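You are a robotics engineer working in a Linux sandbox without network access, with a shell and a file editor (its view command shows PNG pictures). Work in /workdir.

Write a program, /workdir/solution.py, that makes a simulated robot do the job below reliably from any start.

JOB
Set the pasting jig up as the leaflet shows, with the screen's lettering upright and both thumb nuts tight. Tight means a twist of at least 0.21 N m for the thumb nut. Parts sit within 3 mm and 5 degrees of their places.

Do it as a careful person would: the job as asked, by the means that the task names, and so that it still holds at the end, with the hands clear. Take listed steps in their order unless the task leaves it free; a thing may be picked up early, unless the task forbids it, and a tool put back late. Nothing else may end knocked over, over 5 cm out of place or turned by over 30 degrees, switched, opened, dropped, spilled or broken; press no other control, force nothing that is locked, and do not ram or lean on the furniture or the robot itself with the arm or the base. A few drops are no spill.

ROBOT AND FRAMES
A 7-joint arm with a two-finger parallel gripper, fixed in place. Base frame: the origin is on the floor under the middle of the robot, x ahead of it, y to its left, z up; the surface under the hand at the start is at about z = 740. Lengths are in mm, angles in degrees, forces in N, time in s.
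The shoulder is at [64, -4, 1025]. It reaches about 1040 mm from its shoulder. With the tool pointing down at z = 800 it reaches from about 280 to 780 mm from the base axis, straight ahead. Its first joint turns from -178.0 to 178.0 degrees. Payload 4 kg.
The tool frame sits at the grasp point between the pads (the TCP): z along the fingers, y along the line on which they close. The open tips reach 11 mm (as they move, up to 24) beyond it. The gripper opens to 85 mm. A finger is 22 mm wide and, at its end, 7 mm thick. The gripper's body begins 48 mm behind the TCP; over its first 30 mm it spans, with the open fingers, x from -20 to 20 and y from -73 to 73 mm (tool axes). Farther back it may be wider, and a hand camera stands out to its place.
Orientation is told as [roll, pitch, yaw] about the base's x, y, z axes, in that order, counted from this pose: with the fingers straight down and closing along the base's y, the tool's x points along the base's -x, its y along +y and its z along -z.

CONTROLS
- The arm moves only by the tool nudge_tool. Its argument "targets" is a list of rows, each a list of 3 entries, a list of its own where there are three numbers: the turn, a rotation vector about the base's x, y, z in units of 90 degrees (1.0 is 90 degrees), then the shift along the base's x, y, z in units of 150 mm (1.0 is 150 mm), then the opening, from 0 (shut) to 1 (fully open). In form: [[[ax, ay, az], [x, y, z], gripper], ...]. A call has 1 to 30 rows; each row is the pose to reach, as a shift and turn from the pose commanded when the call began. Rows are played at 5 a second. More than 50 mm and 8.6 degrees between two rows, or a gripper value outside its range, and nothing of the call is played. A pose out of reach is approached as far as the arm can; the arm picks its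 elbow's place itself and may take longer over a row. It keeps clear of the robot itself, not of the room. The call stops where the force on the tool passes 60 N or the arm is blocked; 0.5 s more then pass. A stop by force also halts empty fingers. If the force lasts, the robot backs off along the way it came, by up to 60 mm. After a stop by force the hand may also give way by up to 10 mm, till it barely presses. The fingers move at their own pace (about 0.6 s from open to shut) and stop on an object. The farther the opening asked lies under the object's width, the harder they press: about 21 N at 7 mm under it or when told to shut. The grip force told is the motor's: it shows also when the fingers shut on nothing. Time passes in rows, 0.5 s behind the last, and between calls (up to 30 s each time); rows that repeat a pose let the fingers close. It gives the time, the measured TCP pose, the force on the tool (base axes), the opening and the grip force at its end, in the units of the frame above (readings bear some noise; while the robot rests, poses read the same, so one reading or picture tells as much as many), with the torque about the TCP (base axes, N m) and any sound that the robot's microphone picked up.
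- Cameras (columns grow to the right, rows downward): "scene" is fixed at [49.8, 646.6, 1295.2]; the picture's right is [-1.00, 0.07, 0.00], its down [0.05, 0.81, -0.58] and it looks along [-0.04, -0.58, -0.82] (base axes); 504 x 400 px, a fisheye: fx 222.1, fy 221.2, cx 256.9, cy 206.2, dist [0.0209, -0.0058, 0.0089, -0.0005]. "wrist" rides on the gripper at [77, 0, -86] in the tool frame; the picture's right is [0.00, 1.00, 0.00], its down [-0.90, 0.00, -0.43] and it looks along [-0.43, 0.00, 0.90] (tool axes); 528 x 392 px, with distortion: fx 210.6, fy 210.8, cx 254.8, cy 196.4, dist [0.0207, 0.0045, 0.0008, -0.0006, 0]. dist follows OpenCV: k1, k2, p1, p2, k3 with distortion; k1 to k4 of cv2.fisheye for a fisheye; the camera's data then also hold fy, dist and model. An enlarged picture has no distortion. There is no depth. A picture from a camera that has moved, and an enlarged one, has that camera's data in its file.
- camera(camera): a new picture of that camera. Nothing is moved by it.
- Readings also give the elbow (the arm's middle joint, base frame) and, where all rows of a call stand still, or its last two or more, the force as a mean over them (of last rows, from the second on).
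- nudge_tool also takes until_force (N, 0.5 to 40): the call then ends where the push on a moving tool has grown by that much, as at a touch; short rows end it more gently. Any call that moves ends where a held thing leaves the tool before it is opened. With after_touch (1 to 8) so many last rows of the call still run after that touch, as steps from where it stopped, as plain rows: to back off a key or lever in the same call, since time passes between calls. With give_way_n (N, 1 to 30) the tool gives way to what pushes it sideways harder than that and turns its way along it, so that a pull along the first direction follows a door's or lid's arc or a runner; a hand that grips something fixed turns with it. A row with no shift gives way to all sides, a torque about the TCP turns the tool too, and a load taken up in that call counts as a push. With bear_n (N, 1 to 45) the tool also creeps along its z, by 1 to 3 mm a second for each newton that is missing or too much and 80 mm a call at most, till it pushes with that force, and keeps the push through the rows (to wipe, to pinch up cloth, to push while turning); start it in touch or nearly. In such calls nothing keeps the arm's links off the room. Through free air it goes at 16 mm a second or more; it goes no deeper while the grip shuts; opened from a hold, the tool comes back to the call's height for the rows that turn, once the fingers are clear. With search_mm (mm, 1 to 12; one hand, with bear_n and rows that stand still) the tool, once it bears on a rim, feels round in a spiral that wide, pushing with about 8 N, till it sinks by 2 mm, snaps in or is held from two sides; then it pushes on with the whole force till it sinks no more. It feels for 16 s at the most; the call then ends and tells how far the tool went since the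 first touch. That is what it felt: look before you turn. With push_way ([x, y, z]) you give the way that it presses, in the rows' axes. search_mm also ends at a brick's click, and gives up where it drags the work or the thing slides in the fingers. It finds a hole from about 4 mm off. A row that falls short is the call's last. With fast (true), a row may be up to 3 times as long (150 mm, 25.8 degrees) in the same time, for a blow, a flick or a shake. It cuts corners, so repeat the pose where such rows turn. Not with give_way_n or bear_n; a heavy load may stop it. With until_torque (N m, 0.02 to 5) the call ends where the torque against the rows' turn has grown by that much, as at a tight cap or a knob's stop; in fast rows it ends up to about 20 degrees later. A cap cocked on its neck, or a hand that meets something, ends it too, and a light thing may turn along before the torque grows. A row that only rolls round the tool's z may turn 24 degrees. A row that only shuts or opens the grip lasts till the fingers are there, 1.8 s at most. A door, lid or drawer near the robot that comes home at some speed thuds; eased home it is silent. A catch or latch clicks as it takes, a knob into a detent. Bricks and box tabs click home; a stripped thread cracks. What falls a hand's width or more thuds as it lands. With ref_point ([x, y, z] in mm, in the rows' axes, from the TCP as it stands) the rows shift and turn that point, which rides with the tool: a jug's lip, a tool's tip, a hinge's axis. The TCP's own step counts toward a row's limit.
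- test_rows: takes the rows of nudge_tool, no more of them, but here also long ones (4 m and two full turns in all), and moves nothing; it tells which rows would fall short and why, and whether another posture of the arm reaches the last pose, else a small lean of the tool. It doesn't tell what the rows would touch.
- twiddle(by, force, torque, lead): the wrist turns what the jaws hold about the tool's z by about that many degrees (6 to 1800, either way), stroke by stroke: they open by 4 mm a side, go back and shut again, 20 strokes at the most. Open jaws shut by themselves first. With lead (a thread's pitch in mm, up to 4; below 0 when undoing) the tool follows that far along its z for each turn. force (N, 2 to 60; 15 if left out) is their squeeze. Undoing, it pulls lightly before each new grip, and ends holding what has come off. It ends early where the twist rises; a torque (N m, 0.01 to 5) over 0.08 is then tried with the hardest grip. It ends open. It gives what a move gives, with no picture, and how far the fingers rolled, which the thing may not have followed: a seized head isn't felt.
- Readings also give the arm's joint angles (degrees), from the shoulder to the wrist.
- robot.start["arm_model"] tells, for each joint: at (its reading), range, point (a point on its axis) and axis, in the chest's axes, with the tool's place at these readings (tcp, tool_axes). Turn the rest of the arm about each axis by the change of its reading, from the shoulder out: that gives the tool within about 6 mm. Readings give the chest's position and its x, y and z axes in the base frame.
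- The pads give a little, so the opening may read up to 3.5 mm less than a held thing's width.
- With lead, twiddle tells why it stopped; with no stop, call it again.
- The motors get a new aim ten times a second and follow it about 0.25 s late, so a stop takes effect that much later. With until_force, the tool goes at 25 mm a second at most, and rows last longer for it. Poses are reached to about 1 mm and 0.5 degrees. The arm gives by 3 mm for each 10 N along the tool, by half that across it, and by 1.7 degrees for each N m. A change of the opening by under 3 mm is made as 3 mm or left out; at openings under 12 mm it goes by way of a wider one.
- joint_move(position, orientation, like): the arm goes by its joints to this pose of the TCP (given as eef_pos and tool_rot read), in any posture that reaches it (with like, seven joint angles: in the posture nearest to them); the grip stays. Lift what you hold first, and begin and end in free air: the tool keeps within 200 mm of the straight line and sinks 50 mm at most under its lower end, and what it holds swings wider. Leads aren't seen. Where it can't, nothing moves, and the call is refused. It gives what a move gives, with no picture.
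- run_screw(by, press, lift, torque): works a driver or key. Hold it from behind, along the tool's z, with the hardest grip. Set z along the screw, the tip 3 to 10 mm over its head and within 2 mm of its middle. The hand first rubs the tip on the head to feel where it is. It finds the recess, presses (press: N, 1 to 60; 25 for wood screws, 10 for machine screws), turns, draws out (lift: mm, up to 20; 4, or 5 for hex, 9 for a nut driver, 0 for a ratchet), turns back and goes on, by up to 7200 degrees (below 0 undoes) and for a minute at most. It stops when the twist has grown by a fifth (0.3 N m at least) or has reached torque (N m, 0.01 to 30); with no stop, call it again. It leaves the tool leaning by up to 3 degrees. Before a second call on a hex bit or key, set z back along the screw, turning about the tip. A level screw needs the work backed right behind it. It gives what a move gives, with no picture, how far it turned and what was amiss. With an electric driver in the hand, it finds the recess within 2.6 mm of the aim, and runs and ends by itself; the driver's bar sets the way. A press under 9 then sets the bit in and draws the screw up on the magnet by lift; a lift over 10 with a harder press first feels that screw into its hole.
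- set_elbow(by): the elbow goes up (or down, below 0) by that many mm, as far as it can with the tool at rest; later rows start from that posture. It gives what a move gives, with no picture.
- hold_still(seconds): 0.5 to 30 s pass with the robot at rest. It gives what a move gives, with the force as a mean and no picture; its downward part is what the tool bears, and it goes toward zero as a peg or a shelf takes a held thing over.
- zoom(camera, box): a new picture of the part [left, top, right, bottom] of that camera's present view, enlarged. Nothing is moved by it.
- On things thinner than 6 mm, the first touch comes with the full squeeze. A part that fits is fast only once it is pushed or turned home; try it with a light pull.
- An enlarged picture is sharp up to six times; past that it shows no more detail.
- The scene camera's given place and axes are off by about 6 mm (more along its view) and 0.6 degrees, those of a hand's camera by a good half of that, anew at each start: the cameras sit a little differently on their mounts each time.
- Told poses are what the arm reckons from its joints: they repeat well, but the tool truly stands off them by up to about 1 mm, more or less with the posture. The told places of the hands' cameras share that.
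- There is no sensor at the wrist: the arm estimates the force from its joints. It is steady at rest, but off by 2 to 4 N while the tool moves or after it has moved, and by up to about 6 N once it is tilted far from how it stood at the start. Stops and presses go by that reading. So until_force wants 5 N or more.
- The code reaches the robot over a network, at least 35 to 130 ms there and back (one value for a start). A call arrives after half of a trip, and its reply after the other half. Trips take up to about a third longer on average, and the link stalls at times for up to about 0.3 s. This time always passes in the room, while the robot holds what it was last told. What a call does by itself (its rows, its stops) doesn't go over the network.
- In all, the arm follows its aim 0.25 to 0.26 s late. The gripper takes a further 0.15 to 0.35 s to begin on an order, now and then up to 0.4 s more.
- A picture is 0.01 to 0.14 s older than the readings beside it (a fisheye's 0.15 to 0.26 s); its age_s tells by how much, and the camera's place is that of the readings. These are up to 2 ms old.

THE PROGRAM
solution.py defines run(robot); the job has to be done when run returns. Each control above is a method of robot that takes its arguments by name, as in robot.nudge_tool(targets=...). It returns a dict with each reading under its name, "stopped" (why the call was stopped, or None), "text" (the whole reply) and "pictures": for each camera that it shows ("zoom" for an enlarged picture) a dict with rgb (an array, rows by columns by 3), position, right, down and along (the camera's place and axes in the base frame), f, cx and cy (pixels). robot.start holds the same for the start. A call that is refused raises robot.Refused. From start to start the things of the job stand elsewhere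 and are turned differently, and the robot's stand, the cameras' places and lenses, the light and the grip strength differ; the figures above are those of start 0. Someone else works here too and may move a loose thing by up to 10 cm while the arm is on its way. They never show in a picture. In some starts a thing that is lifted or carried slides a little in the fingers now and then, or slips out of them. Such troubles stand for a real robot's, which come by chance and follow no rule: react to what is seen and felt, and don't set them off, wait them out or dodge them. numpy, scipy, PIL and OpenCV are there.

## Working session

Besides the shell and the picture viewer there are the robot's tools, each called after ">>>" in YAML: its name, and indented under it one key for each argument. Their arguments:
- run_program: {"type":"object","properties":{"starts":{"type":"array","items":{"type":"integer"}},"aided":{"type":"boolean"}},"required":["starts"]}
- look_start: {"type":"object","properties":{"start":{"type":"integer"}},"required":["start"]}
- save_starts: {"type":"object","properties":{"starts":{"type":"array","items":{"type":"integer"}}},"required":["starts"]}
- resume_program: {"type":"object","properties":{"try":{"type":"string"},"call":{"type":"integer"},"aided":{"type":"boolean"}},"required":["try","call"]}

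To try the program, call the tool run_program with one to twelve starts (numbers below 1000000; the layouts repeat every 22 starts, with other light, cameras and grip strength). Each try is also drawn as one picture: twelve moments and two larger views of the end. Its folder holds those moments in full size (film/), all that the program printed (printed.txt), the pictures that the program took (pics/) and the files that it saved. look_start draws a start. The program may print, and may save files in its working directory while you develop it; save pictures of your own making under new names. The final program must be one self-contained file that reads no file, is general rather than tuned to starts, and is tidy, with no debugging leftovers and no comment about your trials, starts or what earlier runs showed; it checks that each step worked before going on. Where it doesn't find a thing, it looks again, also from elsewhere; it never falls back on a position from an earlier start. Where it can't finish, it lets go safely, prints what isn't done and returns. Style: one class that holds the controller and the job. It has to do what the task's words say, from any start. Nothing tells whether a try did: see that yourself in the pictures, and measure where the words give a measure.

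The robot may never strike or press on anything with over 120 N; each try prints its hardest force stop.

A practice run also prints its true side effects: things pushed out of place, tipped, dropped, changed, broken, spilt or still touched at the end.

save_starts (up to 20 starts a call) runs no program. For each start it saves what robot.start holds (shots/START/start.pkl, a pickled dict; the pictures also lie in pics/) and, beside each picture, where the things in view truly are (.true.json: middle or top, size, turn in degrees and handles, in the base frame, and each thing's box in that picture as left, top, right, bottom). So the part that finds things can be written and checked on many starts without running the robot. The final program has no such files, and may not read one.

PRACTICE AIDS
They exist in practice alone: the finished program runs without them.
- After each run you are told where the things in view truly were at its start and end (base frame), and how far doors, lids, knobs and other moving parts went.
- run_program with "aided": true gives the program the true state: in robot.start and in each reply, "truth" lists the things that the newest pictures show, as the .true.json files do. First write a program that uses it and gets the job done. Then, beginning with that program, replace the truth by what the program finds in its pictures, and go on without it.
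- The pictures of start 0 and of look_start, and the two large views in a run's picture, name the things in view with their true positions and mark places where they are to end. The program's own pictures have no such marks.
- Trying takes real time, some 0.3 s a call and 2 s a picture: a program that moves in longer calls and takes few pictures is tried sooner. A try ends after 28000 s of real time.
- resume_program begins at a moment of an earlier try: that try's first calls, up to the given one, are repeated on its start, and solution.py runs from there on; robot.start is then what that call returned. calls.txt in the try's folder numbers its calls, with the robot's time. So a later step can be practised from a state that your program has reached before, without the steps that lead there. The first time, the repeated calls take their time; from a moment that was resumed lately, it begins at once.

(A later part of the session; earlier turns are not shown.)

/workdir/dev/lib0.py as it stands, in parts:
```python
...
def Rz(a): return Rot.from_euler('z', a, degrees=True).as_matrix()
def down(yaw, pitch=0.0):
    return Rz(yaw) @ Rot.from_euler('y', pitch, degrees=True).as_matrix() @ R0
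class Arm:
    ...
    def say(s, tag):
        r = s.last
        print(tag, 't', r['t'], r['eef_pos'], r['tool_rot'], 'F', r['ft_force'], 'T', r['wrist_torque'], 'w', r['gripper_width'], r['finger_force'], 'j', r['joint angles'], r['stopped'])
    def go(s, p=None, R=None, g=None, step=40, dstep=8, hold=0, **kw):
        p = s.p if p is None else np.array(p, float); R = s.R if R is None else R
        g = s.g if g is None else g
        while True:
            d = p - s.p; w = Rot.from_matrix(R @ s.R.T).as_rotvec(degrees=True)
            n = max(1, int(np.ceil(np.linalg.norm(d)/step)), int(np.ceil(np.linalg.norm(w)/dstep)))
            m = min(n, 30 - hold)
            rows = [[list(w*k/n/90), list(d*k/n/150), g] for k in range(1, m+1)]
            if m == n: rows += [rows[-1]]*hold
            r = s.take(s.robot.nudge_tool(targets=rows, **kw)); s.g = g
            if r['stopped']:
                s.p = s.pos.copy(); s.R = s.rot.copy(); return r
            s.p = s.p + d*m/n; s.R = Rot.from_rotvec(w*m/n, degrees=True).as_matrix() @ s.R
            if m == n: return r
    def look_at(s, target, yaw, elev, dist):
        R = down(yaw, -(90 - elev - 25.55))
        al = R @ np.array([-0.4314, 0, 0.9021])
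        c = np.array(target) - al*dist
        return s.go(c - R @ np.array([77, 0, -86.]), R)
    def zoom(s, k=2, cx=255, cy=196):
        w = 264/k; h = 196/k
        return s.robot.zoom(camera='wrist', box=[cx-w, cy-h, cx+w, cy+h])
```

>>> run_program:
  starts: [2]

```text
start 2: the program ran to its end; ended at 10 s after 16 calls; force stops 0; side effects: none; picture: runs/005_start2/film.png
truly, at the start (base frame, mm): pasting jig middle [655.0, 195.0, 777.0], turned -90.0 degrees; small chalkboard middle [483.0, 359.0, 750.0], turned 88.0 degrees; framed screen middle [507.0, -61.0, 754.0], turned -179.0 degrees; toe clamp middle [480.0, 116.0, 761.0], turned -122.0 degrees; stop peg middle [590.0, 425.0, 765.0], turned 29.0 degrees; toe clamp middle [671.0, 466.0, 761.0], turned 73.0 degrees; stop peg middle [495.0, 210.0, 765.0], turned 118.0 degrees; orange squeegee middle [684.0, -18.0, 773.0], turned -86.0 degrees; thumb nut middle [749.0, -52.0, 748.0], turned -8.0 degrees; thumb nut middle [610.0, 21.0, 748.0], turned -101.0 degrees; squeegee holder middle [684.0, -18.0, 749.0], turned -86.0 degrees
truly, at the end (base frame, mm): pasting jig middle [655.0, 195.0, 777.0], turned -90.0 degrees; small chalkboard middle [483.0, 359.0, 750.0], turned 88.0 degrees; framed screen middle [507.0, -61.0, 754.0], turned -179.0 degrees; toe clamp middle [480.0, 116.0, 761.0], turned -122.0 degrees; stop peg middle [590.0, 425.0, 765.0], turned 29.0 degrees; toe clamp middle [671.0, 466.0, 761.0], turned 73.0 degrees; stop peg middle [495.0, 210.0, 765.0], turned 118.0 degrees; orange squeegee middle [684.0, -18.0, 773.0], turned -86.0 degrees; thumb nut middle [749.0, -52.0, 748.0], turned -8.0 degrees; thumb nut middle [610.0, 21.0, 748.0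], turned -101.0 degrees; squeegee holder middle [684.0, -18.0, 749.0], turned -86.0 degrees; leaflet middle [882.0, 303.0, 873.0], turned -96.0 degrees
leaf t 2.9 [711.6, 288.9, 1035.3] [-0.1, -34.4, -0.1] F [0.6, -1.1, -0.9] T [0.33, -0.08, 0.14] w 85.2 0.1 j [10.0, 43.9, -45.8, 65.2, 60.0, 62.5, 119.4] None
t: 2.9
eef_pos: [711.6, 288.9, 1035.3]
tool_rot: [-0.1, -34.4, -0.1]
ft_force: [0.6, -1.1, -0.9]
wrist_torque: [0.33, -0.08, 0.14]
gripper_width: 85.2
finger_force: 0.1
joint angles: [10.0, 43.9, -45.8, 65.2, 60.0, 62.5, 119.4]
elbow: [345.9, 43.1, 1331.0]
joints allow a turn about the tool's z of: [360.0, -60.0]
chest position: [-0.1, 0.0, 1025.0]
chest axes: [[1.0, 0.0, 0.0], [0.0, 1.0, 0.0], [0.0, 0.0, 1.0]] [] 1.4056017398834229
5.54 times; it has an f, cx and cy of its own (393, 528, 3)
jig t 7.8 [648.8, 194.5, 954.0] [0.0, 14.8, -0.1] F [2.1, -0.2, -2.0] T [-0.16, 0.58, -0.1] w 85.2 0.0 j [13.3, 69.8, -48.0, 9.6, 40.0, 117.4, 157.3] None
jig t 10.1 [538.8, 194.0, 918.9] [0.1, -20.3, 0.1] F [1.5, -0.9, -1.6] T [0.31, 0.12, 0.03] w 85.2 0.0 j [-6.7, 34.5, -51.3, 103.3, 54.4, 48.6, 108.9] None
```

```bash
cd /workdir; ls runs/005_start2/pics; cat > dev/tile.py <<'EOF'
import sys,cv2,numpy as np,os
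# tile.py out cols files...
out=sys.argv[1]; c=int(sys.argv[2]); fs=sys.argv[3:]
ims=[cv2.imread(f) for f in fs]
h=max(i.shape[0] for i in ims); w=max(i.shape[1] for i in ims)
n=(len(ims)+c-1)//c
o=np.zeros((n*h,c*w,3),np.uint8)
for k,(i,f) in enumerate(zip(ims,fs)):
    y,x=k//c*h,k%c*w
    o[y:y+i.shape[0],x:x+i.shape[1]]=i
    cv2.putText(o,os.path.basename(f)[:-4],(x+3,y+14),0,0.45,(0,255,255),1)
cv2.imwrite(out,o)
EOF
python3 dev/tile.py view/z.png 3 $(ls runs/005_start2/pics/*zoom.png | sed -n 2,10p); python3 dev/tile.py view/z2.png 3 $(ls runs/005_start2/pics/*zoom.png | sed -n '1p;11,12p')
```

```text
000_scene.json
000_scene.png
000_wrist.json
000_wrist.png
002_zoom.json
002_zoom.png
003_zoom.json
003_zoom.png
004_zoom.json
004_zoom.png
005_zoom.json
005_zoom.png
006_zoom.json
006_zoom.png
007_zoom.json
007_zoom.png
008_zoom.json
008_zoom.png
009_zoom.json
009_zoom.png
010_zoom.json
010_zoom.png
011_zoom.json
011_zoom.png
015_zoom.json
015_zoom.png
017_zoom.json
017_zoom.png
```

View /workdir/view/z.png

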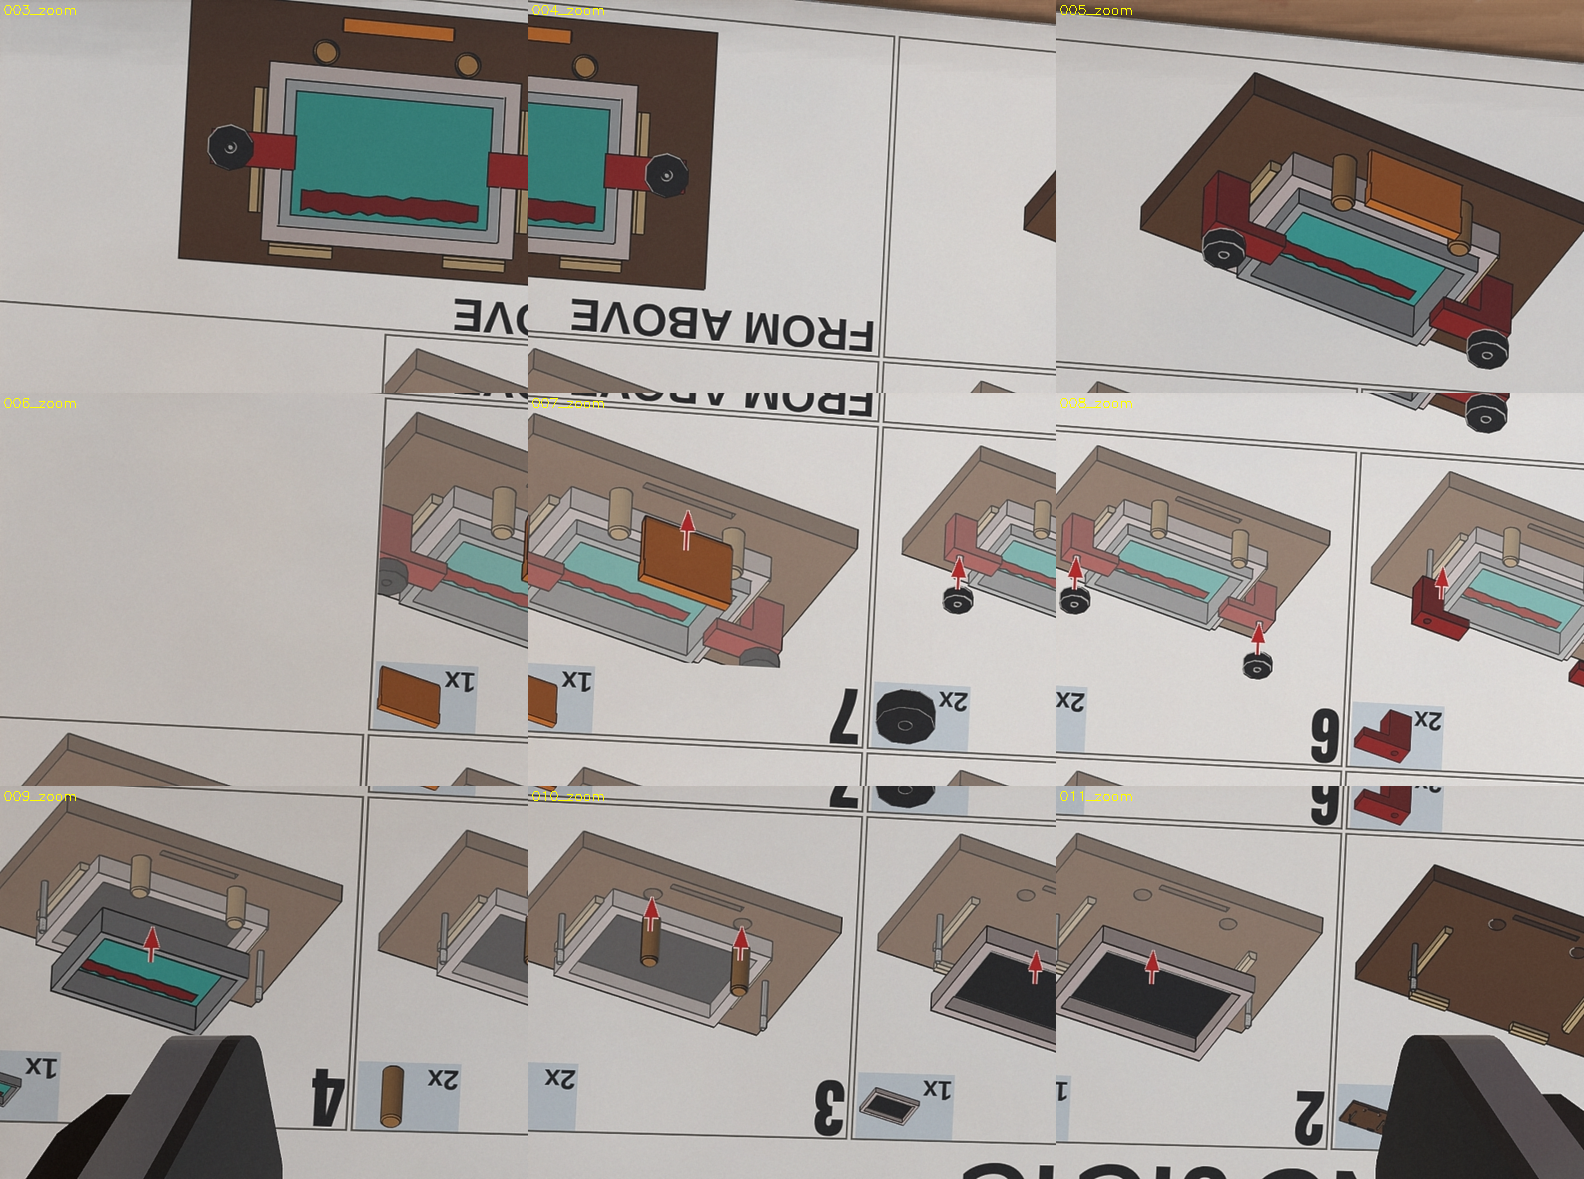

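View /workdir/view/z2.png

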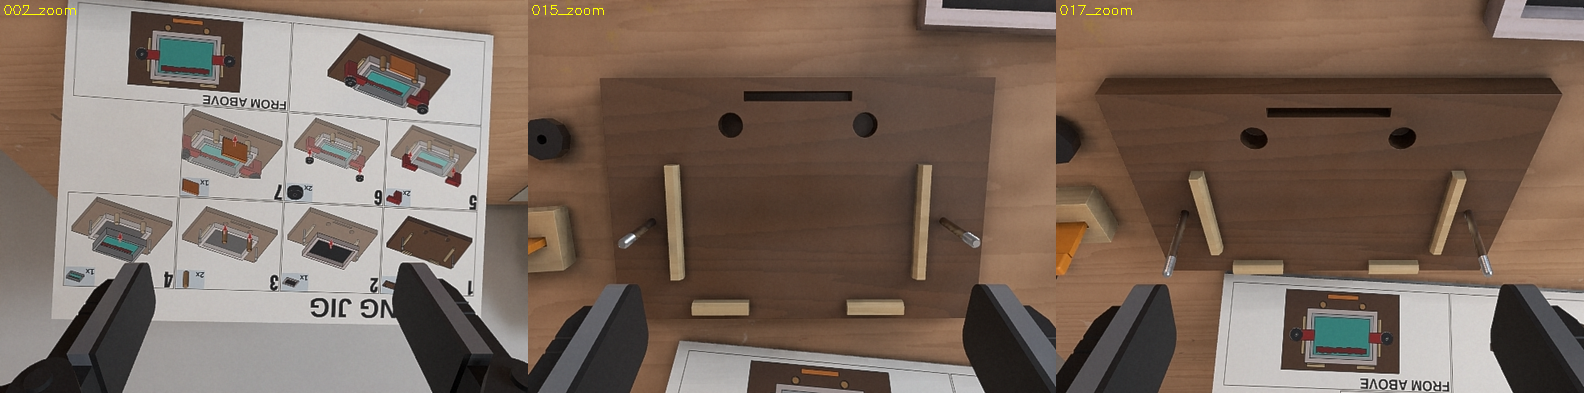

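```bash
cd /workdir; cat dev/lib0.py > solution.py; cat >> solution.py <<'EOF'
def run(robot):
    a = Arm(robot)
    for tgt,k,yaw in (([507,-61,754],2.6,0),([480,116,761],5.5,0),([495,210,765],5.5,0),([483,359,750],2.3,0),([610,21,748],5.9,0),([684,-18,765],4,0)):
        for el,y in ((88,0),(45,0),(45,70)):
            r = a.look_at(tgt, y, el, 260); a.say('x')
            a.zoom(k)
        a.go(a.p+[0,0,60])
EOF
```

```text
(no output)
```

>>> run_program:
  starts: [2]

```text
start 2: the program ran to its end; ended at 52 s after 42 calls; force stops 0; side effects: none; picture: runs/006_start2/film.png
truly, at the start (base frame, mm): pasting jig middle [655.0, 195.0, 777.0], turned -90.0 degrees; small chalkboard middle [483.0, 359.0, 750.0], turned 88.0 degrees; framed screen middle [507.0, -61.0, 754.0], turned -179.0 degrees; toe clamp middle [480.0, 116.0, 761.0], turned -122.0 degrees; stop peg middle [590.0, 425.0, 765.0], turned 29.0 degrees; toe clamp middle [671.0, 466.0, 761.0], turned 73.0 degrees; stop peg middle [495.0, 210.0, 765.0], turned 118.0 degrees; orange squeegee middle [684.0, -18.0, 773.0], turned -86.0 degrees; thumb nut middle [749.0, -52.0, 748.0], turned -8.0 degrees; thumb nut middle [610.0, 21.0, 748.0], turned -101.0 degrees; squeegee holder middle [684.0, -18.0, 749.0], turned -86.0 degrees
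truly, at the end (base frame, mm): pasting jig middle [655.0, 195.0, 777.0], turned -90.0 degrees; small chalkboard middle [483.0, 359.0, 750.0], turned 88.0 degrees; framed screen middle [507.0, -61.0, 754.0], turned -179.0 degrees; toe clamp middle [480.0, 116.0, 761.0], turned -122.0 degrees; stop peg middle [590.0, 425.0, 765.0], turned 29.0 degrees; toe clamp middle [671.0, 466.0, 761.0], turned 73.0 degrees; stop peg middle [495.0, 210.0, 765.0], turned 118.0 degrees; orange squeegee middle [684.0, -18.0, 773.0], turned -86.0 degrees; thumb nut middle [749.0, -52.0, 748.0], turned -8.0 degrees; thumb nut middle [610.0, 21.0, 748.0], turned -101.0 degrees; squeegee holder middle [684.0, -18.0, 749.0], turned -86.0 degrees
 [460.5, -113.9, 881.8] [-0.1, -19.3, 46.9] F [0.7, -0.5, -1.4] T [0.26, 0.19, 0.09] w 85.2 0.0 j [-58.0, 102.1, -135.7, 113.3, 85.3, 117.3, 175.2] None
x t 10.3 [488.8, 141.5, 911.4] [-16.8, 20.4, -23.4] F [-0.6, -2.4, 1.5] T [0.25, 0.0, -0.25] w 85.2 0.1 j [-9.0, 64.6, -72.2, 67.0, 44.4, 106.4, 105.5] None
x t 12.1 [379.4, 141.1, 889.1] [0.1, -19.8, -23.0] F [-0.7, -0.4, -0.6] T [0.33, -0.19, 0.05] w 85.2 0.1 j [-13.5, 33.9, -73.4, 128.2, 65.4, 59.5, 56.2] None
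x t 14.6 [433.6, 63.5, 888.8] [0.2, -19.6, 46.8] F [2.3, 0.5, -2.9] T [0.18, 0.18, 0.34] w 85.2 0.0 j [-51.6, 71.4, -106.3, 125.6, 75.3, 74.8, 148.7] None
x t 18.4 [503.8, 235.3, 914.8] [-16.6, 20.6, -23.1] F [-0.8, -1.1, -0.3] T [-0.11, 0.1, -0.23] w 85.2 0.1 j [5.0, 67.6, -70.0, 51.7, 44.5, 110.5, 104.7] None
x t 20.2 [394.3, 234.9, 893.1] [0.0, -19.7, -22.7] F [0.6, -1.2, -2.4] T [0.26, -0.1, 0.03] w 85.2 0.1 j [4.2, 39.8, -67.8, 115.0, 63.9, 67.6, 53.6] None
x t 22.7 [449.5, 156.9, 893.1] [0.2, -19.5, 46.9] F [1.0, -1.0, -2.9] T [0.36, 0.1, 0.11] w 85.2 0.1 j [-36.2, 63.2, -97.5, 120.7, 75.7, 67.2, 139.1] None
x t 26.7 [492.0, 384.3, 899.7] [-16.7, 20.6, -23.1] F [-1.7, -1.0, -0.1] T [-0.04, -0.19, -0.25] w 85.2 0.1 j [29.4, 74.7, -63.5, 20.8, 45.4, 117.7, 107.7] None
x t 28.9 [381.9, 384.1, 878.3] [0.1, -19.5, -23.0] F [1.2, 0.1, -1.9] T [0.18, -0.08, 0.02] w 85.2 0.1 j [28.9, 49.2, -58.3, 93.7, 62.7, 75.4, 51.3] None
x t 31.3 [436.7, 306.4, 879.1] [0.1, -19.6, 47.1] F [0.9, -1.7, -3.0] T [0.21, 0.08, 0.09] w 85.2 0.1 j [-9.2, 54.0, -79.9, 112.5, 75.5, 56.7, 125.3] None
x t 35.3 [619.9, 45.8, 898.4] [-16.7, 20.4, -23.3] F [0.1, 0.6, -0.7] T [-0.25, 0.05, 0.01] w 85.2 0.1 j [-2.2, 70.9, -51.7, 28.1, 46.8, 116.9, 140.0] None
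x t 37.5 [509.4, 46.2, 876.7] [-0.1, -19.5, -22.7] F [1.5, -0.1, -2.8] T [0.08, -0.12, -0.22] w 85.2 0.2 j [-24.3, 34.7, -54.2, 116.2, 64.5, 46.4, 87.4] None
x t 41.0 [564.1, -31.5, 875.9] [-0.1, -19.5, 46.9] F [-0.5, 0.7, -1.4] T [-0.02, 0.0, 0.0] w 85.2 0.0 j [-49.6, 90.4, -115.7, 100.8, 87.1, 95.9, 175.1] None
x t 45.1 [672.3, 1.9, 918.8] [-10.3, 15.8, -10.1] F [-0.1, -1.0, -0.9] T [0.02, 0.15, -0.1] w 85.2 0.0 j [-1.2, 72.6, -55.3, 13.5, 57.5, 117.6, 162.9] None
x t 47.5 [562.5, 0.6, 897.3] [-2.4, -26.9, -11.2] F [1.2, -0.5, -2.2] T [0.26, -0.04, 0.0] w 85.2 0.0 j [-35.6, 38.9, -62.3, 114.8, 77.9, 47.6, 96.3] None
x t 50.7 [603.1, -57.6, 896.7] [-2.4, -26.9, 41.9] F [-0.1, 1.0, -2.2] T [0.08, -0.1, -0.09] w 85.2 0.1 j [-51.9, 92.7, -119.8, 99.3, 92.6, 93.1, 175.4] None
```

```bash
cd /workdir; python3 dev/tile.py view/z.png 3 $(ls runs/006_start2/pics/*zoom.png | sed -n 1,9p); python3 dev/tile.py view/z2.png 3 $(ls runs/006_start2/pics/*zoom.png | sed -n '10,18p')
```

```text
(no output)
```

View /workdir/view/z.png

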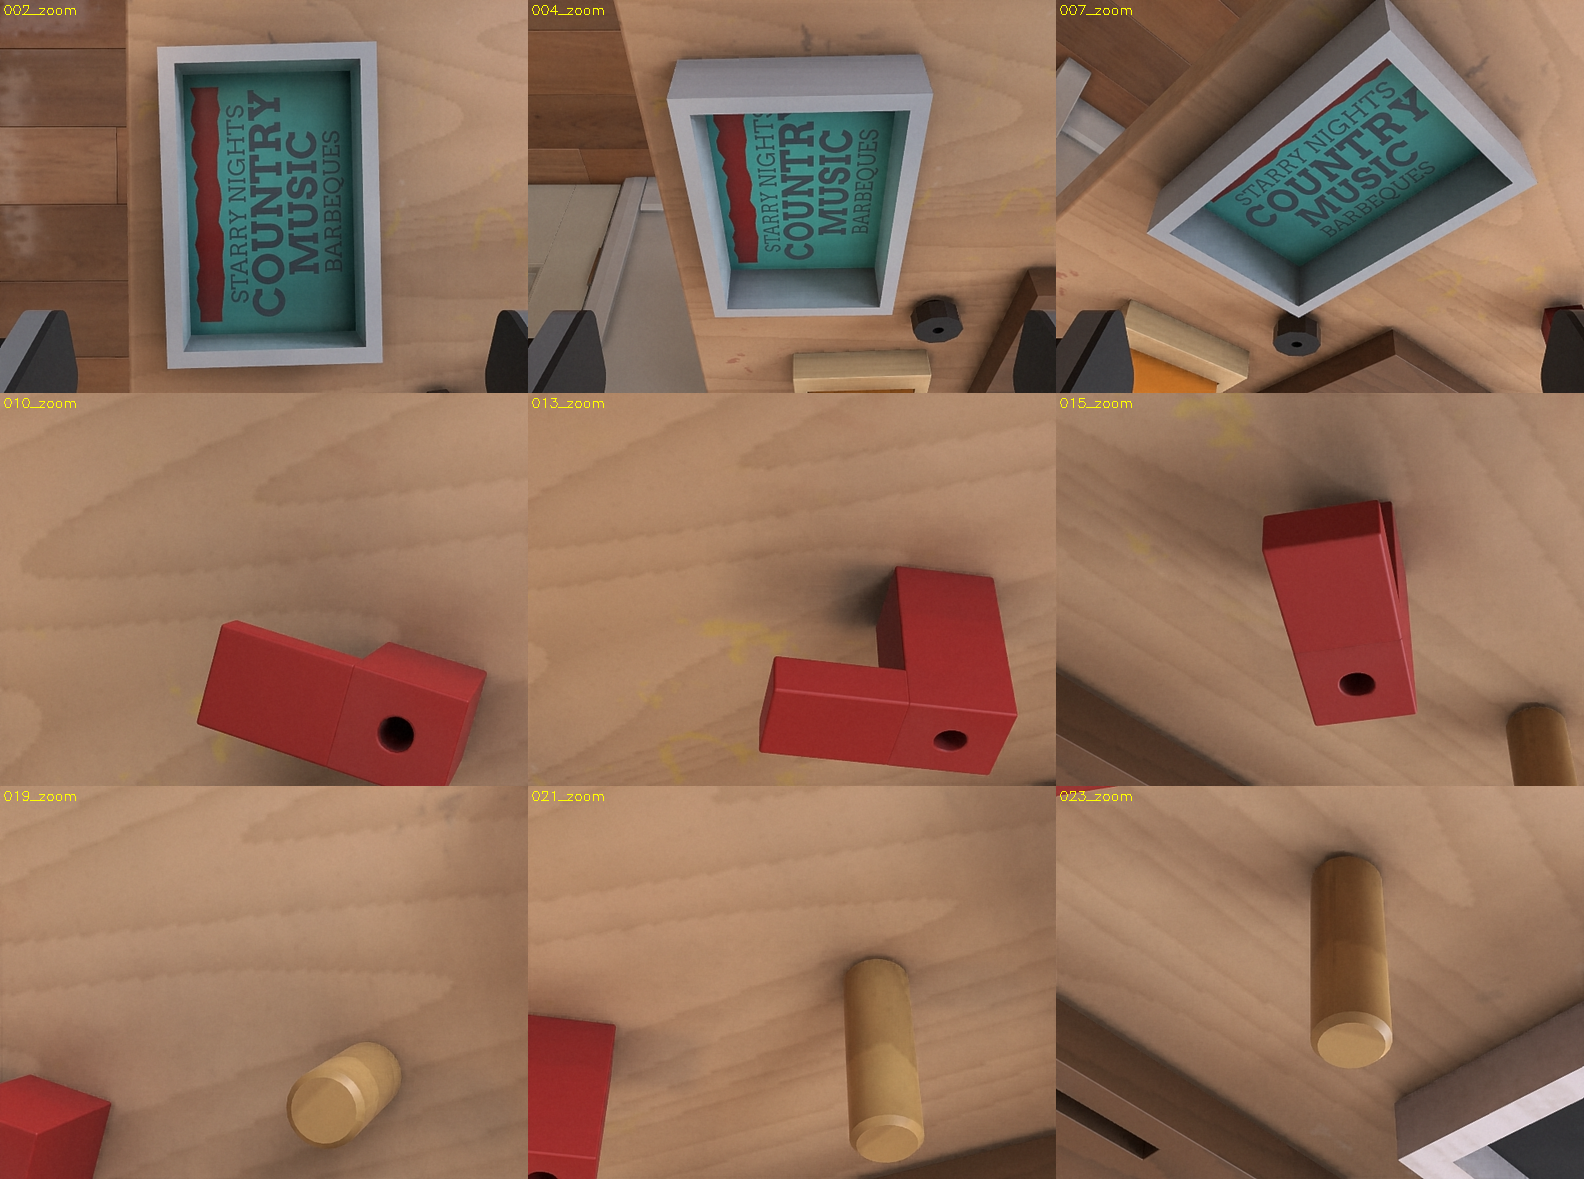

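View /workdir/view/z2.png

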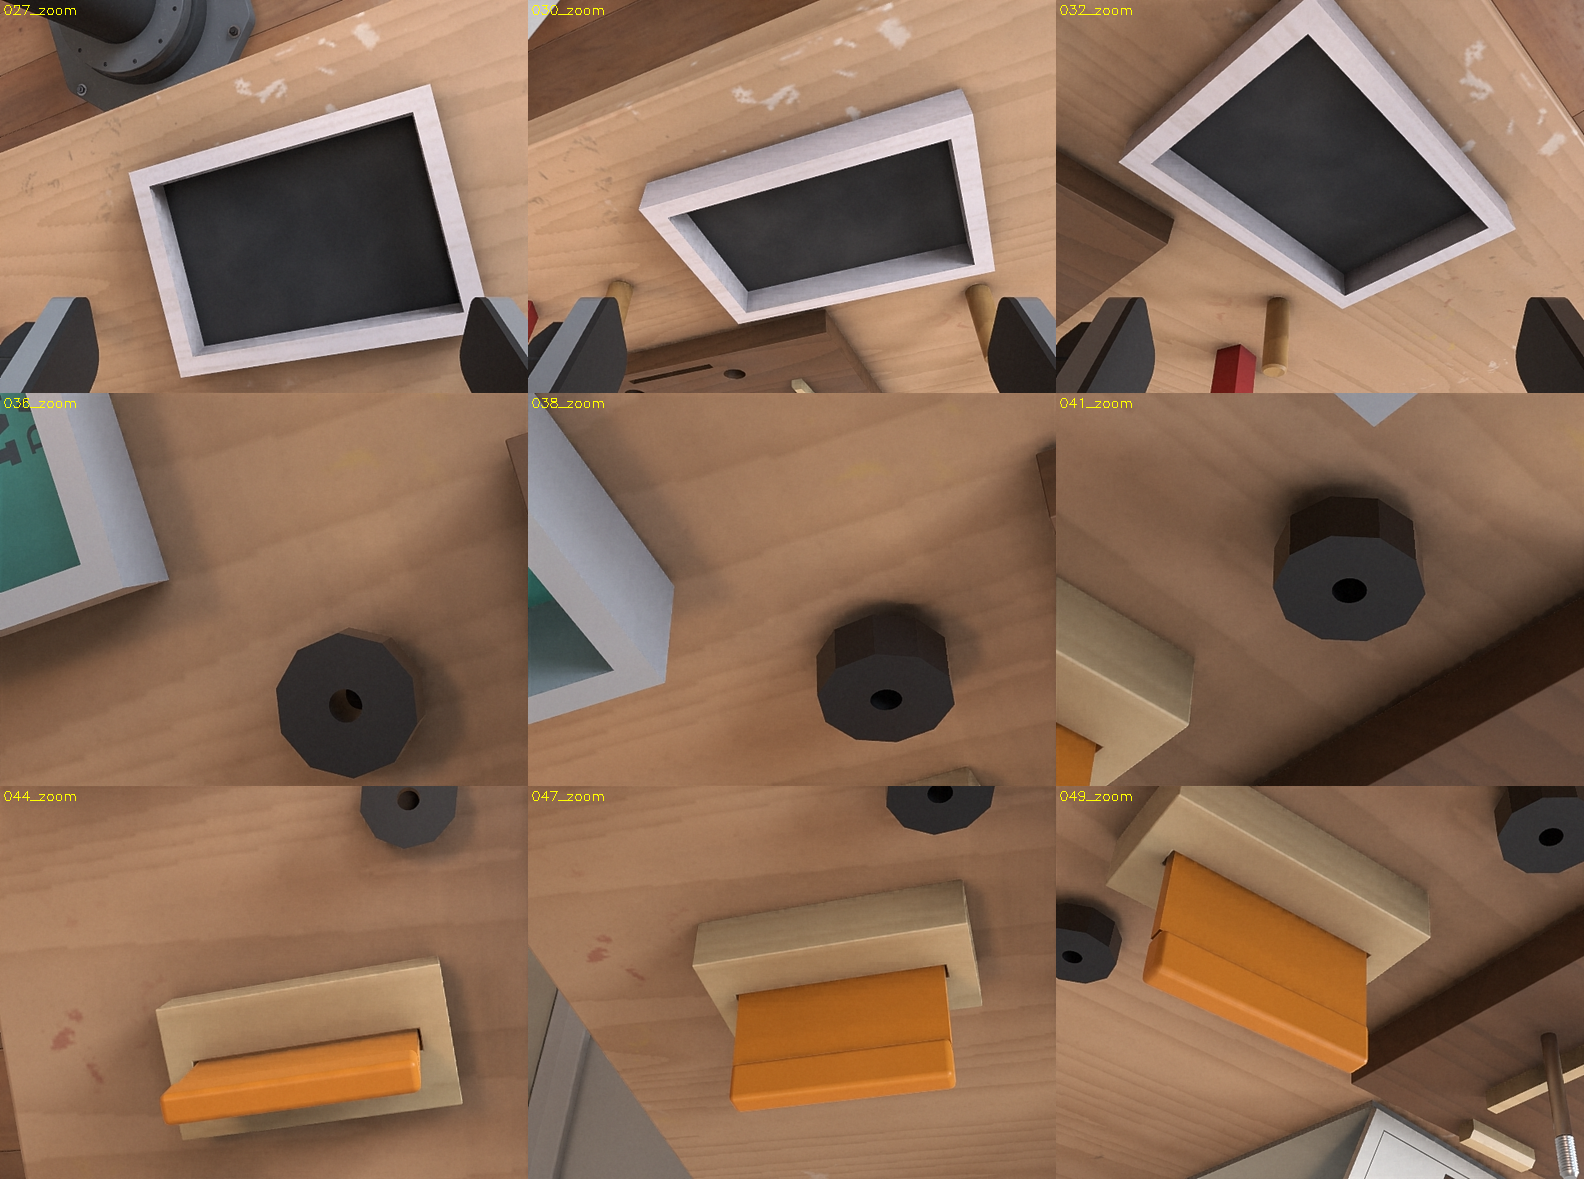

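```bash
cd /workdir; grep -h leaflet -r shots/18/pics/000_scene.true.json | python3 -c "
import sys,json
for t in json.loads(sys.stdin.read())['things']:
    if t['name']=='leaflet': print(t)"; grep -A12 "== 21" view/layouts.txt | head -1
python3 - <<'EOF'
import re
s=open('/workdir/dev/lib0.py').read()
s=s.replace("""            if m == n: return r
""","""            if np.linalg.norm(s.p - s.pos) > 4 or Rot.from_matrix(s.R @ s.rot.T).magnitude() > 0.04:
                print('SHORT', r['text']); s.p = s.pos.copy(); s.R = s.rot.copy(); return r
            if m == n: return r
""")
s+='''    def shot(s, P, half):
        c = s.pos + s.rot @ np.array([77, 0, -86.]); d = s.rot.T @ (np.array(P, float) - c)
        z = d @ [-0.4314, 0, 0.9021]; u = 254.8 + 210.6*d[1]/z; v = 196.4 + 210.6*(d @ [-0.9021, 0, -0.4314])/z
        h = max(half*210.6/z, 33); w = h*528/392
        return s.robot.zoom(camera='wrist', box=[max(0,u-w), max(0,v-h), min(528,u+w), min(392,v+h)])
    def yaw(s):
        return np.degrees(np.arctan2(-s.rot[0,1], s.rot[1,1]))
    def swing(s, p, yaw, pitch=0):
        az = lambda q: np.degrees(np.arctan2(q[1], q[0]-60))
        a0 = (s.yaw() - az(s.p)) % 360; a1 = (yaw - az(p)) % 360
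        d = a1 + az(p) - a0 - az(s.p)
        if abs(d) > 120:
            s.go((s.p + p)/2, down(s.yaw() + d/2))
        return s.go(p, down(yaw, pitch))
'''
open('/workdir/dev/lib0.py','w').write(s)
EOF
cat dev/lib0.py > solution.py; cat >> solution.py <<'EOF'
def run(robot):
    a = Arm(robot)
    J = np.array([467,389,760.]); ex = Rz(-45)[:,0]; ey = Rz(-45)[:,1]
    for yaw, h, off in ((120,200,30),(170,150,10),(225,220,40),(225,120,-20),(280,150,10),(330,200,30)):
        r = a.swing(J + [0,0,h] - Rz(yaw)[:,0]*off, yaw); a.say('x'); 
        a.shot(J,125)
        a.shot(J+ex*95+ey*10+[0,0,20],60)
        a.shot(J-ex*95+ey*10+[0,0,20],60)
        a.shot(J-ey*55,50)
    print(r['text'])
    print(robot.test_rows(targets=[[[0,0,0],[3,3,0],1],[[0,0,1],[0,0,0],1]]))
EOF
```

```text
{'name': 'leaflet', 'centre': [728.0, -313.0, 873.0], 'size': [420.0, 193.0, 265.0], 'yaw': -86.0, 'tilt': 0, 'foot_top_z': [740.0, 1005.0], 'box': [285, 201, 402, 319]}
== 21 [104.7, 447.9, 999.8] [81.4, 21.7, -3.9, 88.3, 1.6, 70.1, 94.4] 10 10
```

>>> run_program:
  starts: [21]

```text
start 21: the program ran to its end; ended at 18 s after 32 calls; force stops 0; side effects: none; picture: runs/007_start21/film.png
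truly, at the start (base frame, mm): pasting jig middle [467.0, 389.0, 777.0], turned -45.0 degrees; small chalkboard middle [239.0, 366.0, 750.0], turned -48.0 degrees; framed screen middle [483.0, 109.0, 754.0], turned -39.0 degrees; toe clamp middle [220.0, 626.0, 761.0], turned -108.0 degrees; stop peg middle [339.0, 632.0, 765.0], turned -1.0 degrees; toe clamp middle [338.0, 553.0, 761.0], turned 158.0 degrees; stop peg middle [560.0, 506.0, 765.0], turned 159.0 degrees; orange squeegee middle [568.0, 200.0, 773.0], turned -15.0 degrees; thumb nut middle [697.0, 236.0, 748.0], turned 89.0 degrees; thumb nut middle [287.0, 234.0, 748.0], turned -98.0 degrees
truly, at the end (base frame, mm): pasting jig middle [467.0, 389.0, 777.0], turned -45.0 degrees; small chalkboard middle [239.0, 366.0, 750.0], turned -48.0 degrees; framed screen middle [483.0, 109.0, 754.0], turned -39.0 degrees; toe clamp middle [220.0, 626.0, 761.0], turned -108.0 degrees; stop peg middle [339.0, 632.0, 765.0], turned -1.0 degrees; toe clamp middle [338.0, 553.0, 761.0], turned 158.0 degrees; stop peg middle [560.0, 506.0, 765.0], turned 159.0 degrees; orange squeegee middle [568.0, 200.0, 773.0], turned -15.0 degrees; thumb nut middle [697.0, 236.0, 748.0], turned 89.0 degrees; thumb nut middle [287.0, 234.0, 748.0], turned -98.0 degrees; leaflet middle [678.0, 580.0, 873.0], turned -41.0 degrees; squeegee holder middle [568.0, 200.0, 749.0], turned -15.0 degrees
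x t 7.3 [482.3, 362.6, 960.2] [0.1, 0.1, 119.7] F [-1.7, 1.4, 0.1] T [-0.3, -0.13, -0.15] w 85.3 0.0 j [66.0, 44.1, 52.3, 70.3, -33.7, 80.9, -77.3] None
x t 9.5 [477.2, 386.4, 909.5] [0.2, -0.1, 170.0] F [-0.9, 1.2, -0.6] T [-0.08, -0.13, -0.06] w 85.3 0.0 j [62.3, 45.3, 39.1, 71.8, -28.0, 72.5, -33.3] None
x t 11.8 [495.3, 416.5, 979.8] [-0.1, -0.2, -134.9] F [-1.4, 1.9, 0.5] T [-0.32, -0.26, -0.22] w 85.3 0.1 j [54.9, 45.0, 27.4, 54.0, -19.1, 84.9, 12.2] None
x t 13.2 [452.5, 374.4, 880.0] [-0.1, -0.1, -134.9] F [-0.7, -0.3, -0.1] T [-0.03, -0.09, -0.12] w 85.3 0.0 j [57.7, 41.4, 25.4, 80.7, -18.8, 62.2, 16.0] None
x t 15.3 [465.2, 398.7, 909.7] [0.2, -0.2, -79.9] F [-0.3, 1.9, 0.0] T [-0.36, 0.12, 0.02] w 85.3 0.0 j [50.9, 41.5, 12.2, 71.6, -8.4, 67.7, 61.6] None
x t 17.6 [441.1, 404.1, 960.3] [0.1, -0.1, -29.8] F [0.6, 2.4, -1.1] T [-0.29, 0.03, 0.0] w 85.3 0.1 j [46.7, 37.1, 0.2, 69.6, -0.1, 73.2, 103.8] None
t: 17.6
eef_pos: [441.1, 404.1, 960.3]
tool_rot: [0.1, -0.1, -29.8]
ft_force: [0.6, 2.4, -1.1]
wrist_torque: [-0.29, 0.03, 0.0]
gripper_width: 85.3
finger_force: 0.1
joint angles: [46.7, 37.1, 0.2, 69.6, -0.1, 73.2, 103.8]
elbow: [238.0, 181.0, 1359.8]
joints allow a turn about the tool's z of: [320.0, -100.0]
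chest position: [0.2, 0.0, 1024.7]
chest axes: [[1.0, 0.0, 0.0], [0.0, 1.0, 0.0], [0.0, 0.0, 1.0]]
{'stopped': None, 'text': 'would fall short: row 1, 2 (row 1: joint 4 at its end (1 is at the shoulder); short by 497.0 mm and 0.0 degrees; another posture of the arm reaches the last pose)', 'would fall short': 'row 1, 2 (row 1: joint 4 at its end (1 is at the shoulder); short by 497.0 mm and 0.0 degrees; another posture of the arm reaches the last pose)', 'pictures': {}}
```

```bash
cd /workdir; ls runs/007_start21/pics/*zoom.png | wc -l; python3 dev/tile.py view/z.png 3 $(ls runs/007_start21/pics/*zoom.png | sed -n '9,10p;12,14p;16p')
```

```text
24
```

View /workdir/view/z.png

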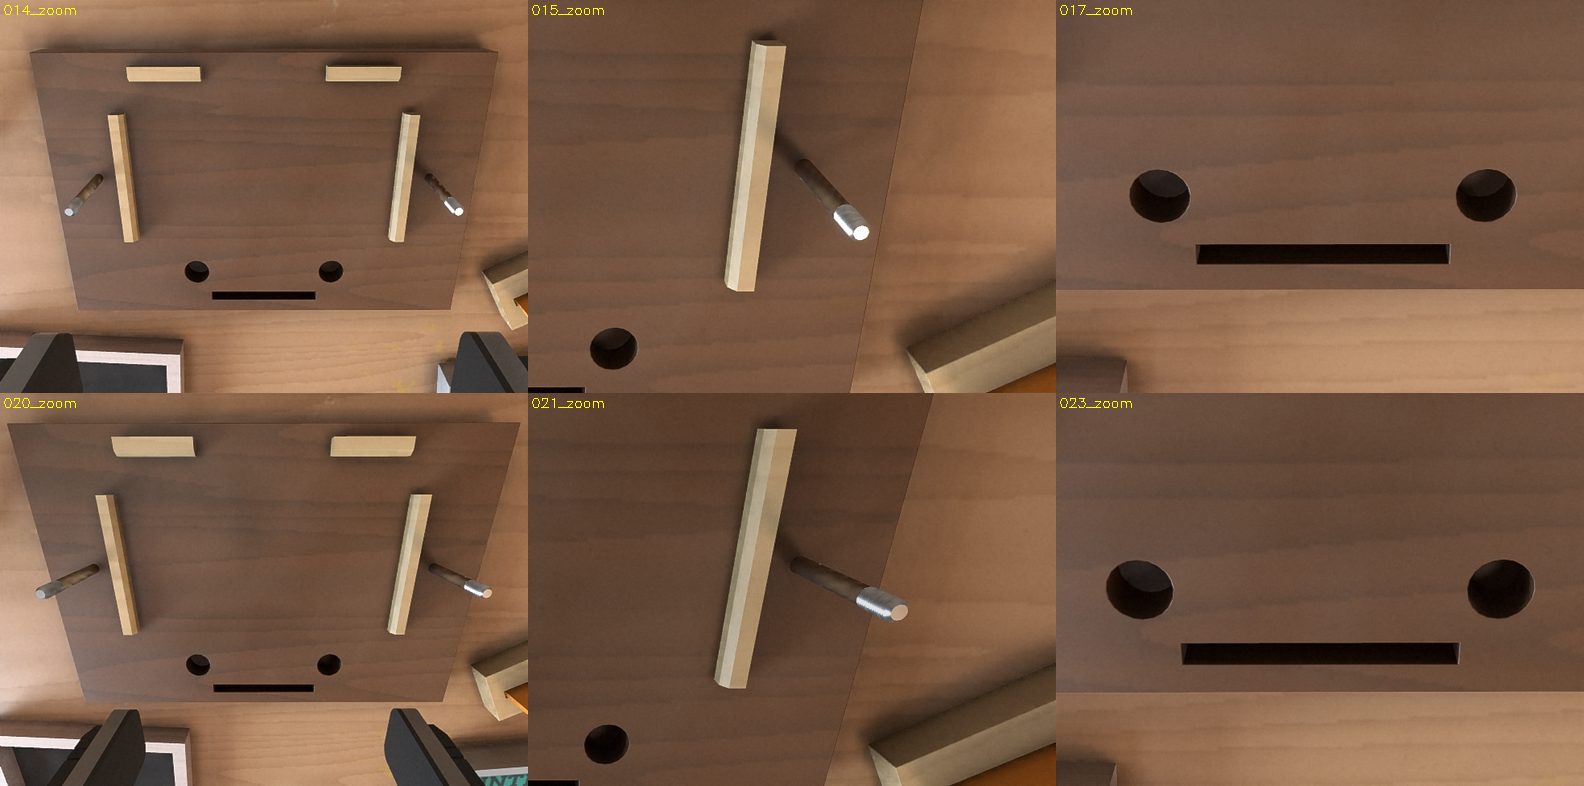

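```bash
cd /workdir; cat > dev/meas.py <<'EOF'
import numpy as np, cv2, json, glob
from scipy.spatial.transform import Rotation as Rot
from scipy.optimize import least_squares
def Rz(a): return Rot.from_euler('z', a, degrees=True).as_matrix()
class V:
    def __init__(s, f):
        j=json.load(open(f[:-4]+'.json')); s.name=f
        s.bgr=cv2.imread(f); s.img=cv2.GaussianBlur(s.bgr.astype(np.float32),(0,0),0.7)
        s.pos=np.array(j['position']); s.A=np.array([j['right'],j['down'],j['along']]).T
        s.f=j['f']; s.c=np.array([j['cx'],j['cy']]); s.d=np.zeros(6)
    def frame(s,cal):
        return s.pos+s.A@cal[:3]+s.d[:3], Rot.from_rotvec(s.d[3:],degrees=True).as_matrix()@s.A@Rot.from_rotvec(cal[3:6],degrees=True).as_matrix()
    def proj(s,P,cal):
        p,A=s.frame(cal); q=(P-p)@A
        return q[:,:2]/q[:,2:]*s.f*(1+(cal[6] if len(cal)>6 else 0)/100)+s.c
    def ortho(s,c,yaw,z,half,res,cal=np.zeros(6)):
        xs=np.arange(-half[0],half[0],res); ys=np.arange(half[1],-half[1],-res)
        X,Y=np.meshgrid(xs,ys); P=np.c_[X.ravel(),Y.ravel(),0*X.ravel()]@Rz(yaw).T+[c[0],c[1],z]
        uv=s.proj(P,cal).astype(np.float32).reshape(*X.shape,2)
        return cv2.remap(s.bgr,uv[...,0],uv[...,1],cv2.INTER_LINEAR)
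def seg(a,b,n=12):
    a=np.array(a,float);b=np.array(b,float);t=np.linspace(.12,.88,n)[:,None]
    return np.c_[a+(b-a)*t, np.tile((b-a)/np.linalg.norm(b-a),(n,1))]
def rect(x0,x1,y0,y1,z,n=12):
    return np.vstack([seg([x0,y0,z],[x1,y0,z],n),seg([x1,y0,z],[x1,y1,z],n),seg([x1,y1,z],[x0,y1,z],n),seg([x0,y1,z],[x0,y0,z],n)])
def circ(x,y,z,r,n=24):
    a=np.arange(n)*2*np.pi/n
    return np.c_[x+r*np.cos(a),y+r*np.sin(a),z+0*a,-np.sin(a),np.cos(a),0*a]
def match(v,S,cal,rng):
    uv=v.proj(S[:,:3],cal); t=v.proj(S[:,:3]+S[:,3:]*.1,cal)-uv; t/=np.linalg.norm(t,axis=1)[:,None]+1e-9
    n=np.c_[-t[:,1],t[:,0]]; k=np.arange(-rng-1,rng+1.01,.5)
    pr=0
    for o in (-1.5,0,1.5):
        g=(uv[:,None]+n[:,None]*k[None,:,None]+t[:,None]*o).astype(np.float32)
        pr=pr+cv2.remap(v.img,g[...,0],g[...,1],cv2.INTER_LINEAR)/3
    g=np.linalg.norm(pr[:,2:]-pr[:,:-2],axis=2); k=k[1:-1]
    i=np.argmax(g[:,1:-1]*np.exp(-.5*(k[1:-1]/rng)**2),1)+1; r=np.arange(len(i))
    a,b,c=g[r,i-1],g[r,i],g[r,i+1]
    off=k[i]+.5*np.clip(.5*(a-c)/np.minimum(a-2*b+c,-1e-6),-1,1)
    h,w=v.img.shape[:2]
    ok=(b>6)&(b>=a)&(b>=c)&(uv[:,0]>3)&(uv[:,0]<w-4)&(uv[:,1]>3)&(uv[:,1]<h-4)
    return uv+n*off[:,None],n,ok
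def fit(views,model,par,free,cal,freecal,rngs=(12,6,3,2),wob=None):
    par=dict(par); cal=np.array(cal,float)
    groups=sorted({tuple(v.pos.round(0)) for v in views}); gi=[groups.index(tuple(v.pos.round(0))) for v in views]
    D=np.zeros((len(groups),3))
    for rng in rngs:
        M=[match(v,model(par,v.frame(cal)[0]),cal,rng) for v in views]
        def unpack(x):
            p=dict(par); p.update(zip(free,x)); c=cal.copy(); c[freecal]=x[len(free):len(free)+len(freecal)]
            d=x[len(free)+len(freecal):].reshape(-1,3) if wob else D
            for v,g in zip(views,gi): v.d[:3]=d[g]
            return p,c,d
        def res(x):
            p,c,d=unpack(x); out=[]
            for v,(q,n,ok) in zip(views,M):
                out.append((((v.proj(model(p,v.frame(c)[0])[:,:3],c)-q)*n).sum(1))[ok])
            if wob: out.append(d.ravel()/wob)
            return np.concatenate(out)
        x0=np.r_[[par[k] for k in free],cal[freecal],D.ravel() if wob else []]
        r=least_squares(res,x0,loss='soft_l1' if rng>4 else 'cauchy',f_scale=max(.3,rng/6),max_nfev=12)
        par,cal,D=unpack(r.x)
    print('n',len(r.fun),'med',np.median(np.abs(r.fun)).round(3),{k:round(par[k],2) for k in free},'cal',cal.round(2)); 
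    if wob: print(D.round(2))
    return par,cal
def place(S,p):
    R=Rz(p['yaw']); return np.c_[S[:,:3]@R.T+[p['x'],p['y'],0],S[:,3:]@R.T]
def draw(views,model,par,cal,out,cols=3):
    ims=[]
    for v in views:
        im=v.bgr.copy()
        for u in v.proj(model(par,v.frame(cal)[0])[:,:3],cal):
            if abs(u).max()<2000: cv2.circle(im,tuple((u*16).round().astype(int).tolist()),12,(0,255,0),-1,cv2.LINE_AA,4)
        ims.append(im[:392])
    while len(ims)%cols: ims.append(ims[0]*0)
    cv2.imwrite(out,np.vstack([np.hstack(ims[i:i+cols]) for i in range(0,len(ims),cols)]))
EOF
cat > dev/m1.py <<'EOF'
from meas import *
views=[V(f) for f in sorted(glob.glob('../runs/007_start21/pics/*zoom.png'))]
def m0(p,c):
    z=p['z']
    return place(np.vstack([rect(-p['L'],p['L'],-p['W'],p['W'],z,25),circ(-p['hx'],p['hy'],z,p['hr']),circ(p['hx'],p['hy'],z,p['hr']),rect(-p['sx'],p['sx'],p['sy']-p['sw'],p['sy']+p['sw'],z)]),p)
par=dict(x=467,y=389,yaw=-45,z=758,L=130,W=85,hx=45,hy=-53,hr=8.4,sx=36,sy=-73,sw=3.4)
par,cal=fit(views[::4],m0,par,['x','y','yaw','z'],np.zeros(7),[0,1,2,3,4,5],(12,8,5))
par,cal=fit(views,m0,par,['x','y','yaw','z','hx','hy','hr','sx','sy','sw'],cal,[0,1,2,3,4,5],(8,5,3,2))
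par,cal=fit(views,m0,par,['x','y','yaw','z','hx','hy','hr','sx','sy','sw','W'],cal,[0,1,2,3,4,5,6],(2,))
par,cal=fit(views,m0,par,['x','y','yaw','z','hx','hy','hr','sx','sy','sw','W'],cal,[0,1,2,3,4,5,6],(2,2),wob=0.3)
import pickle; pickle.dump((par,cal,[v.d for v in views]),open('cal21.pkl','wb'))
o=views[8].ortho((par['x'],par['y']),par['yaw'],par['z'],(140,95),0.2,cal)
for x in range(-140,140,10): cv2.line(o,((x+140)*5,0),((x+140)*5,950),(0,255,255) if x%50==0 else (90,90,90),1)
for y in range(-90,95,10): cv2.line(o,(0,(95-y)*5),(1400,(95-y)*5),(0,255,255) if y%50==0 else (90,90,90),1)
cv2.imwrite('../view/z.png',o)
EOF
cd dev; time python3 m1.py
```

```text
n 1010 med 0.447 {'x': np.float64(465.27), 'y': np.float64(388.77), 'yaw': np.float64(-44.86), 'z': np.float64(770.97)} cal [-0.14  3.03 -5.36 -0.39  0.04  0.03  0.  ]
n 1947 med 0.205 {'x': np.float64(465.46), 'y': np.float64(388.99), 'yaw': np.float64(-45.0), 'z': np.float64(754.18), 'hx': np.float64(45.09), 'hy': np.float64(-54.34), 'hr': np.float64(8.29), 'sx': np.float64(35.79), 'sy': np.float64(-73.15), 'sw': np.float64(3.28)} cal [-0.61 -3.8   9.71 -0.29  0.07  0.18  0.  ]
n 1926 med 0.199 {'x': np.float64(465.46), 'y': np.float64(388.98), 'yaw': np.float64(-45.01), 'z': np.float64(754.25), 'hx': np.float64(45.08), 'hy': np.float64(-54.33), 'hr': np.float64(8.29), 'sx': np.float64(35.79), 'sy': np.float64(-73.14), 'sw': np.float64(3.28), 'W': np.float64(85.0)} cal [-0.56 -3.84  9.04 -0.31  0.06  0.21  0.24]
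n 2032 med 0.142 {'x': np.float64(465.78), 'y': np.float64(388.59), 'yaw': np.float64(-46.49), 'z': np.float64(550.6), 'hx': np.float64(45.07), 'hy': np.float64(-54.3), 'hr': np.float64(8.29), 'sx': np.float64(35.78), 'sy': np.float64(-73.14), 'sw': np.float64(3.29), 'W': np.float64(84.99)} cal [  2.15 -91.84 190.75  -0.39  -0.69   1.53   1.02]
[[ 0.5  -0.02 -0.01]
 [-0.01  0.   -0.12]
 [-0.1   0.02 -0.02]
 [ 0.22  0.   -0.66]
 [ 0.03  0.04  0.02]
 [-0.09 -0.01  0.21]
 [ 1.92 -1.06  0.18]
 [ 2.06 -0.74  0.42]
 [ 0.7  -0.01 -0.34]]
real	0m9.215s
user	0m14.084s
sys	0m0.236s
```

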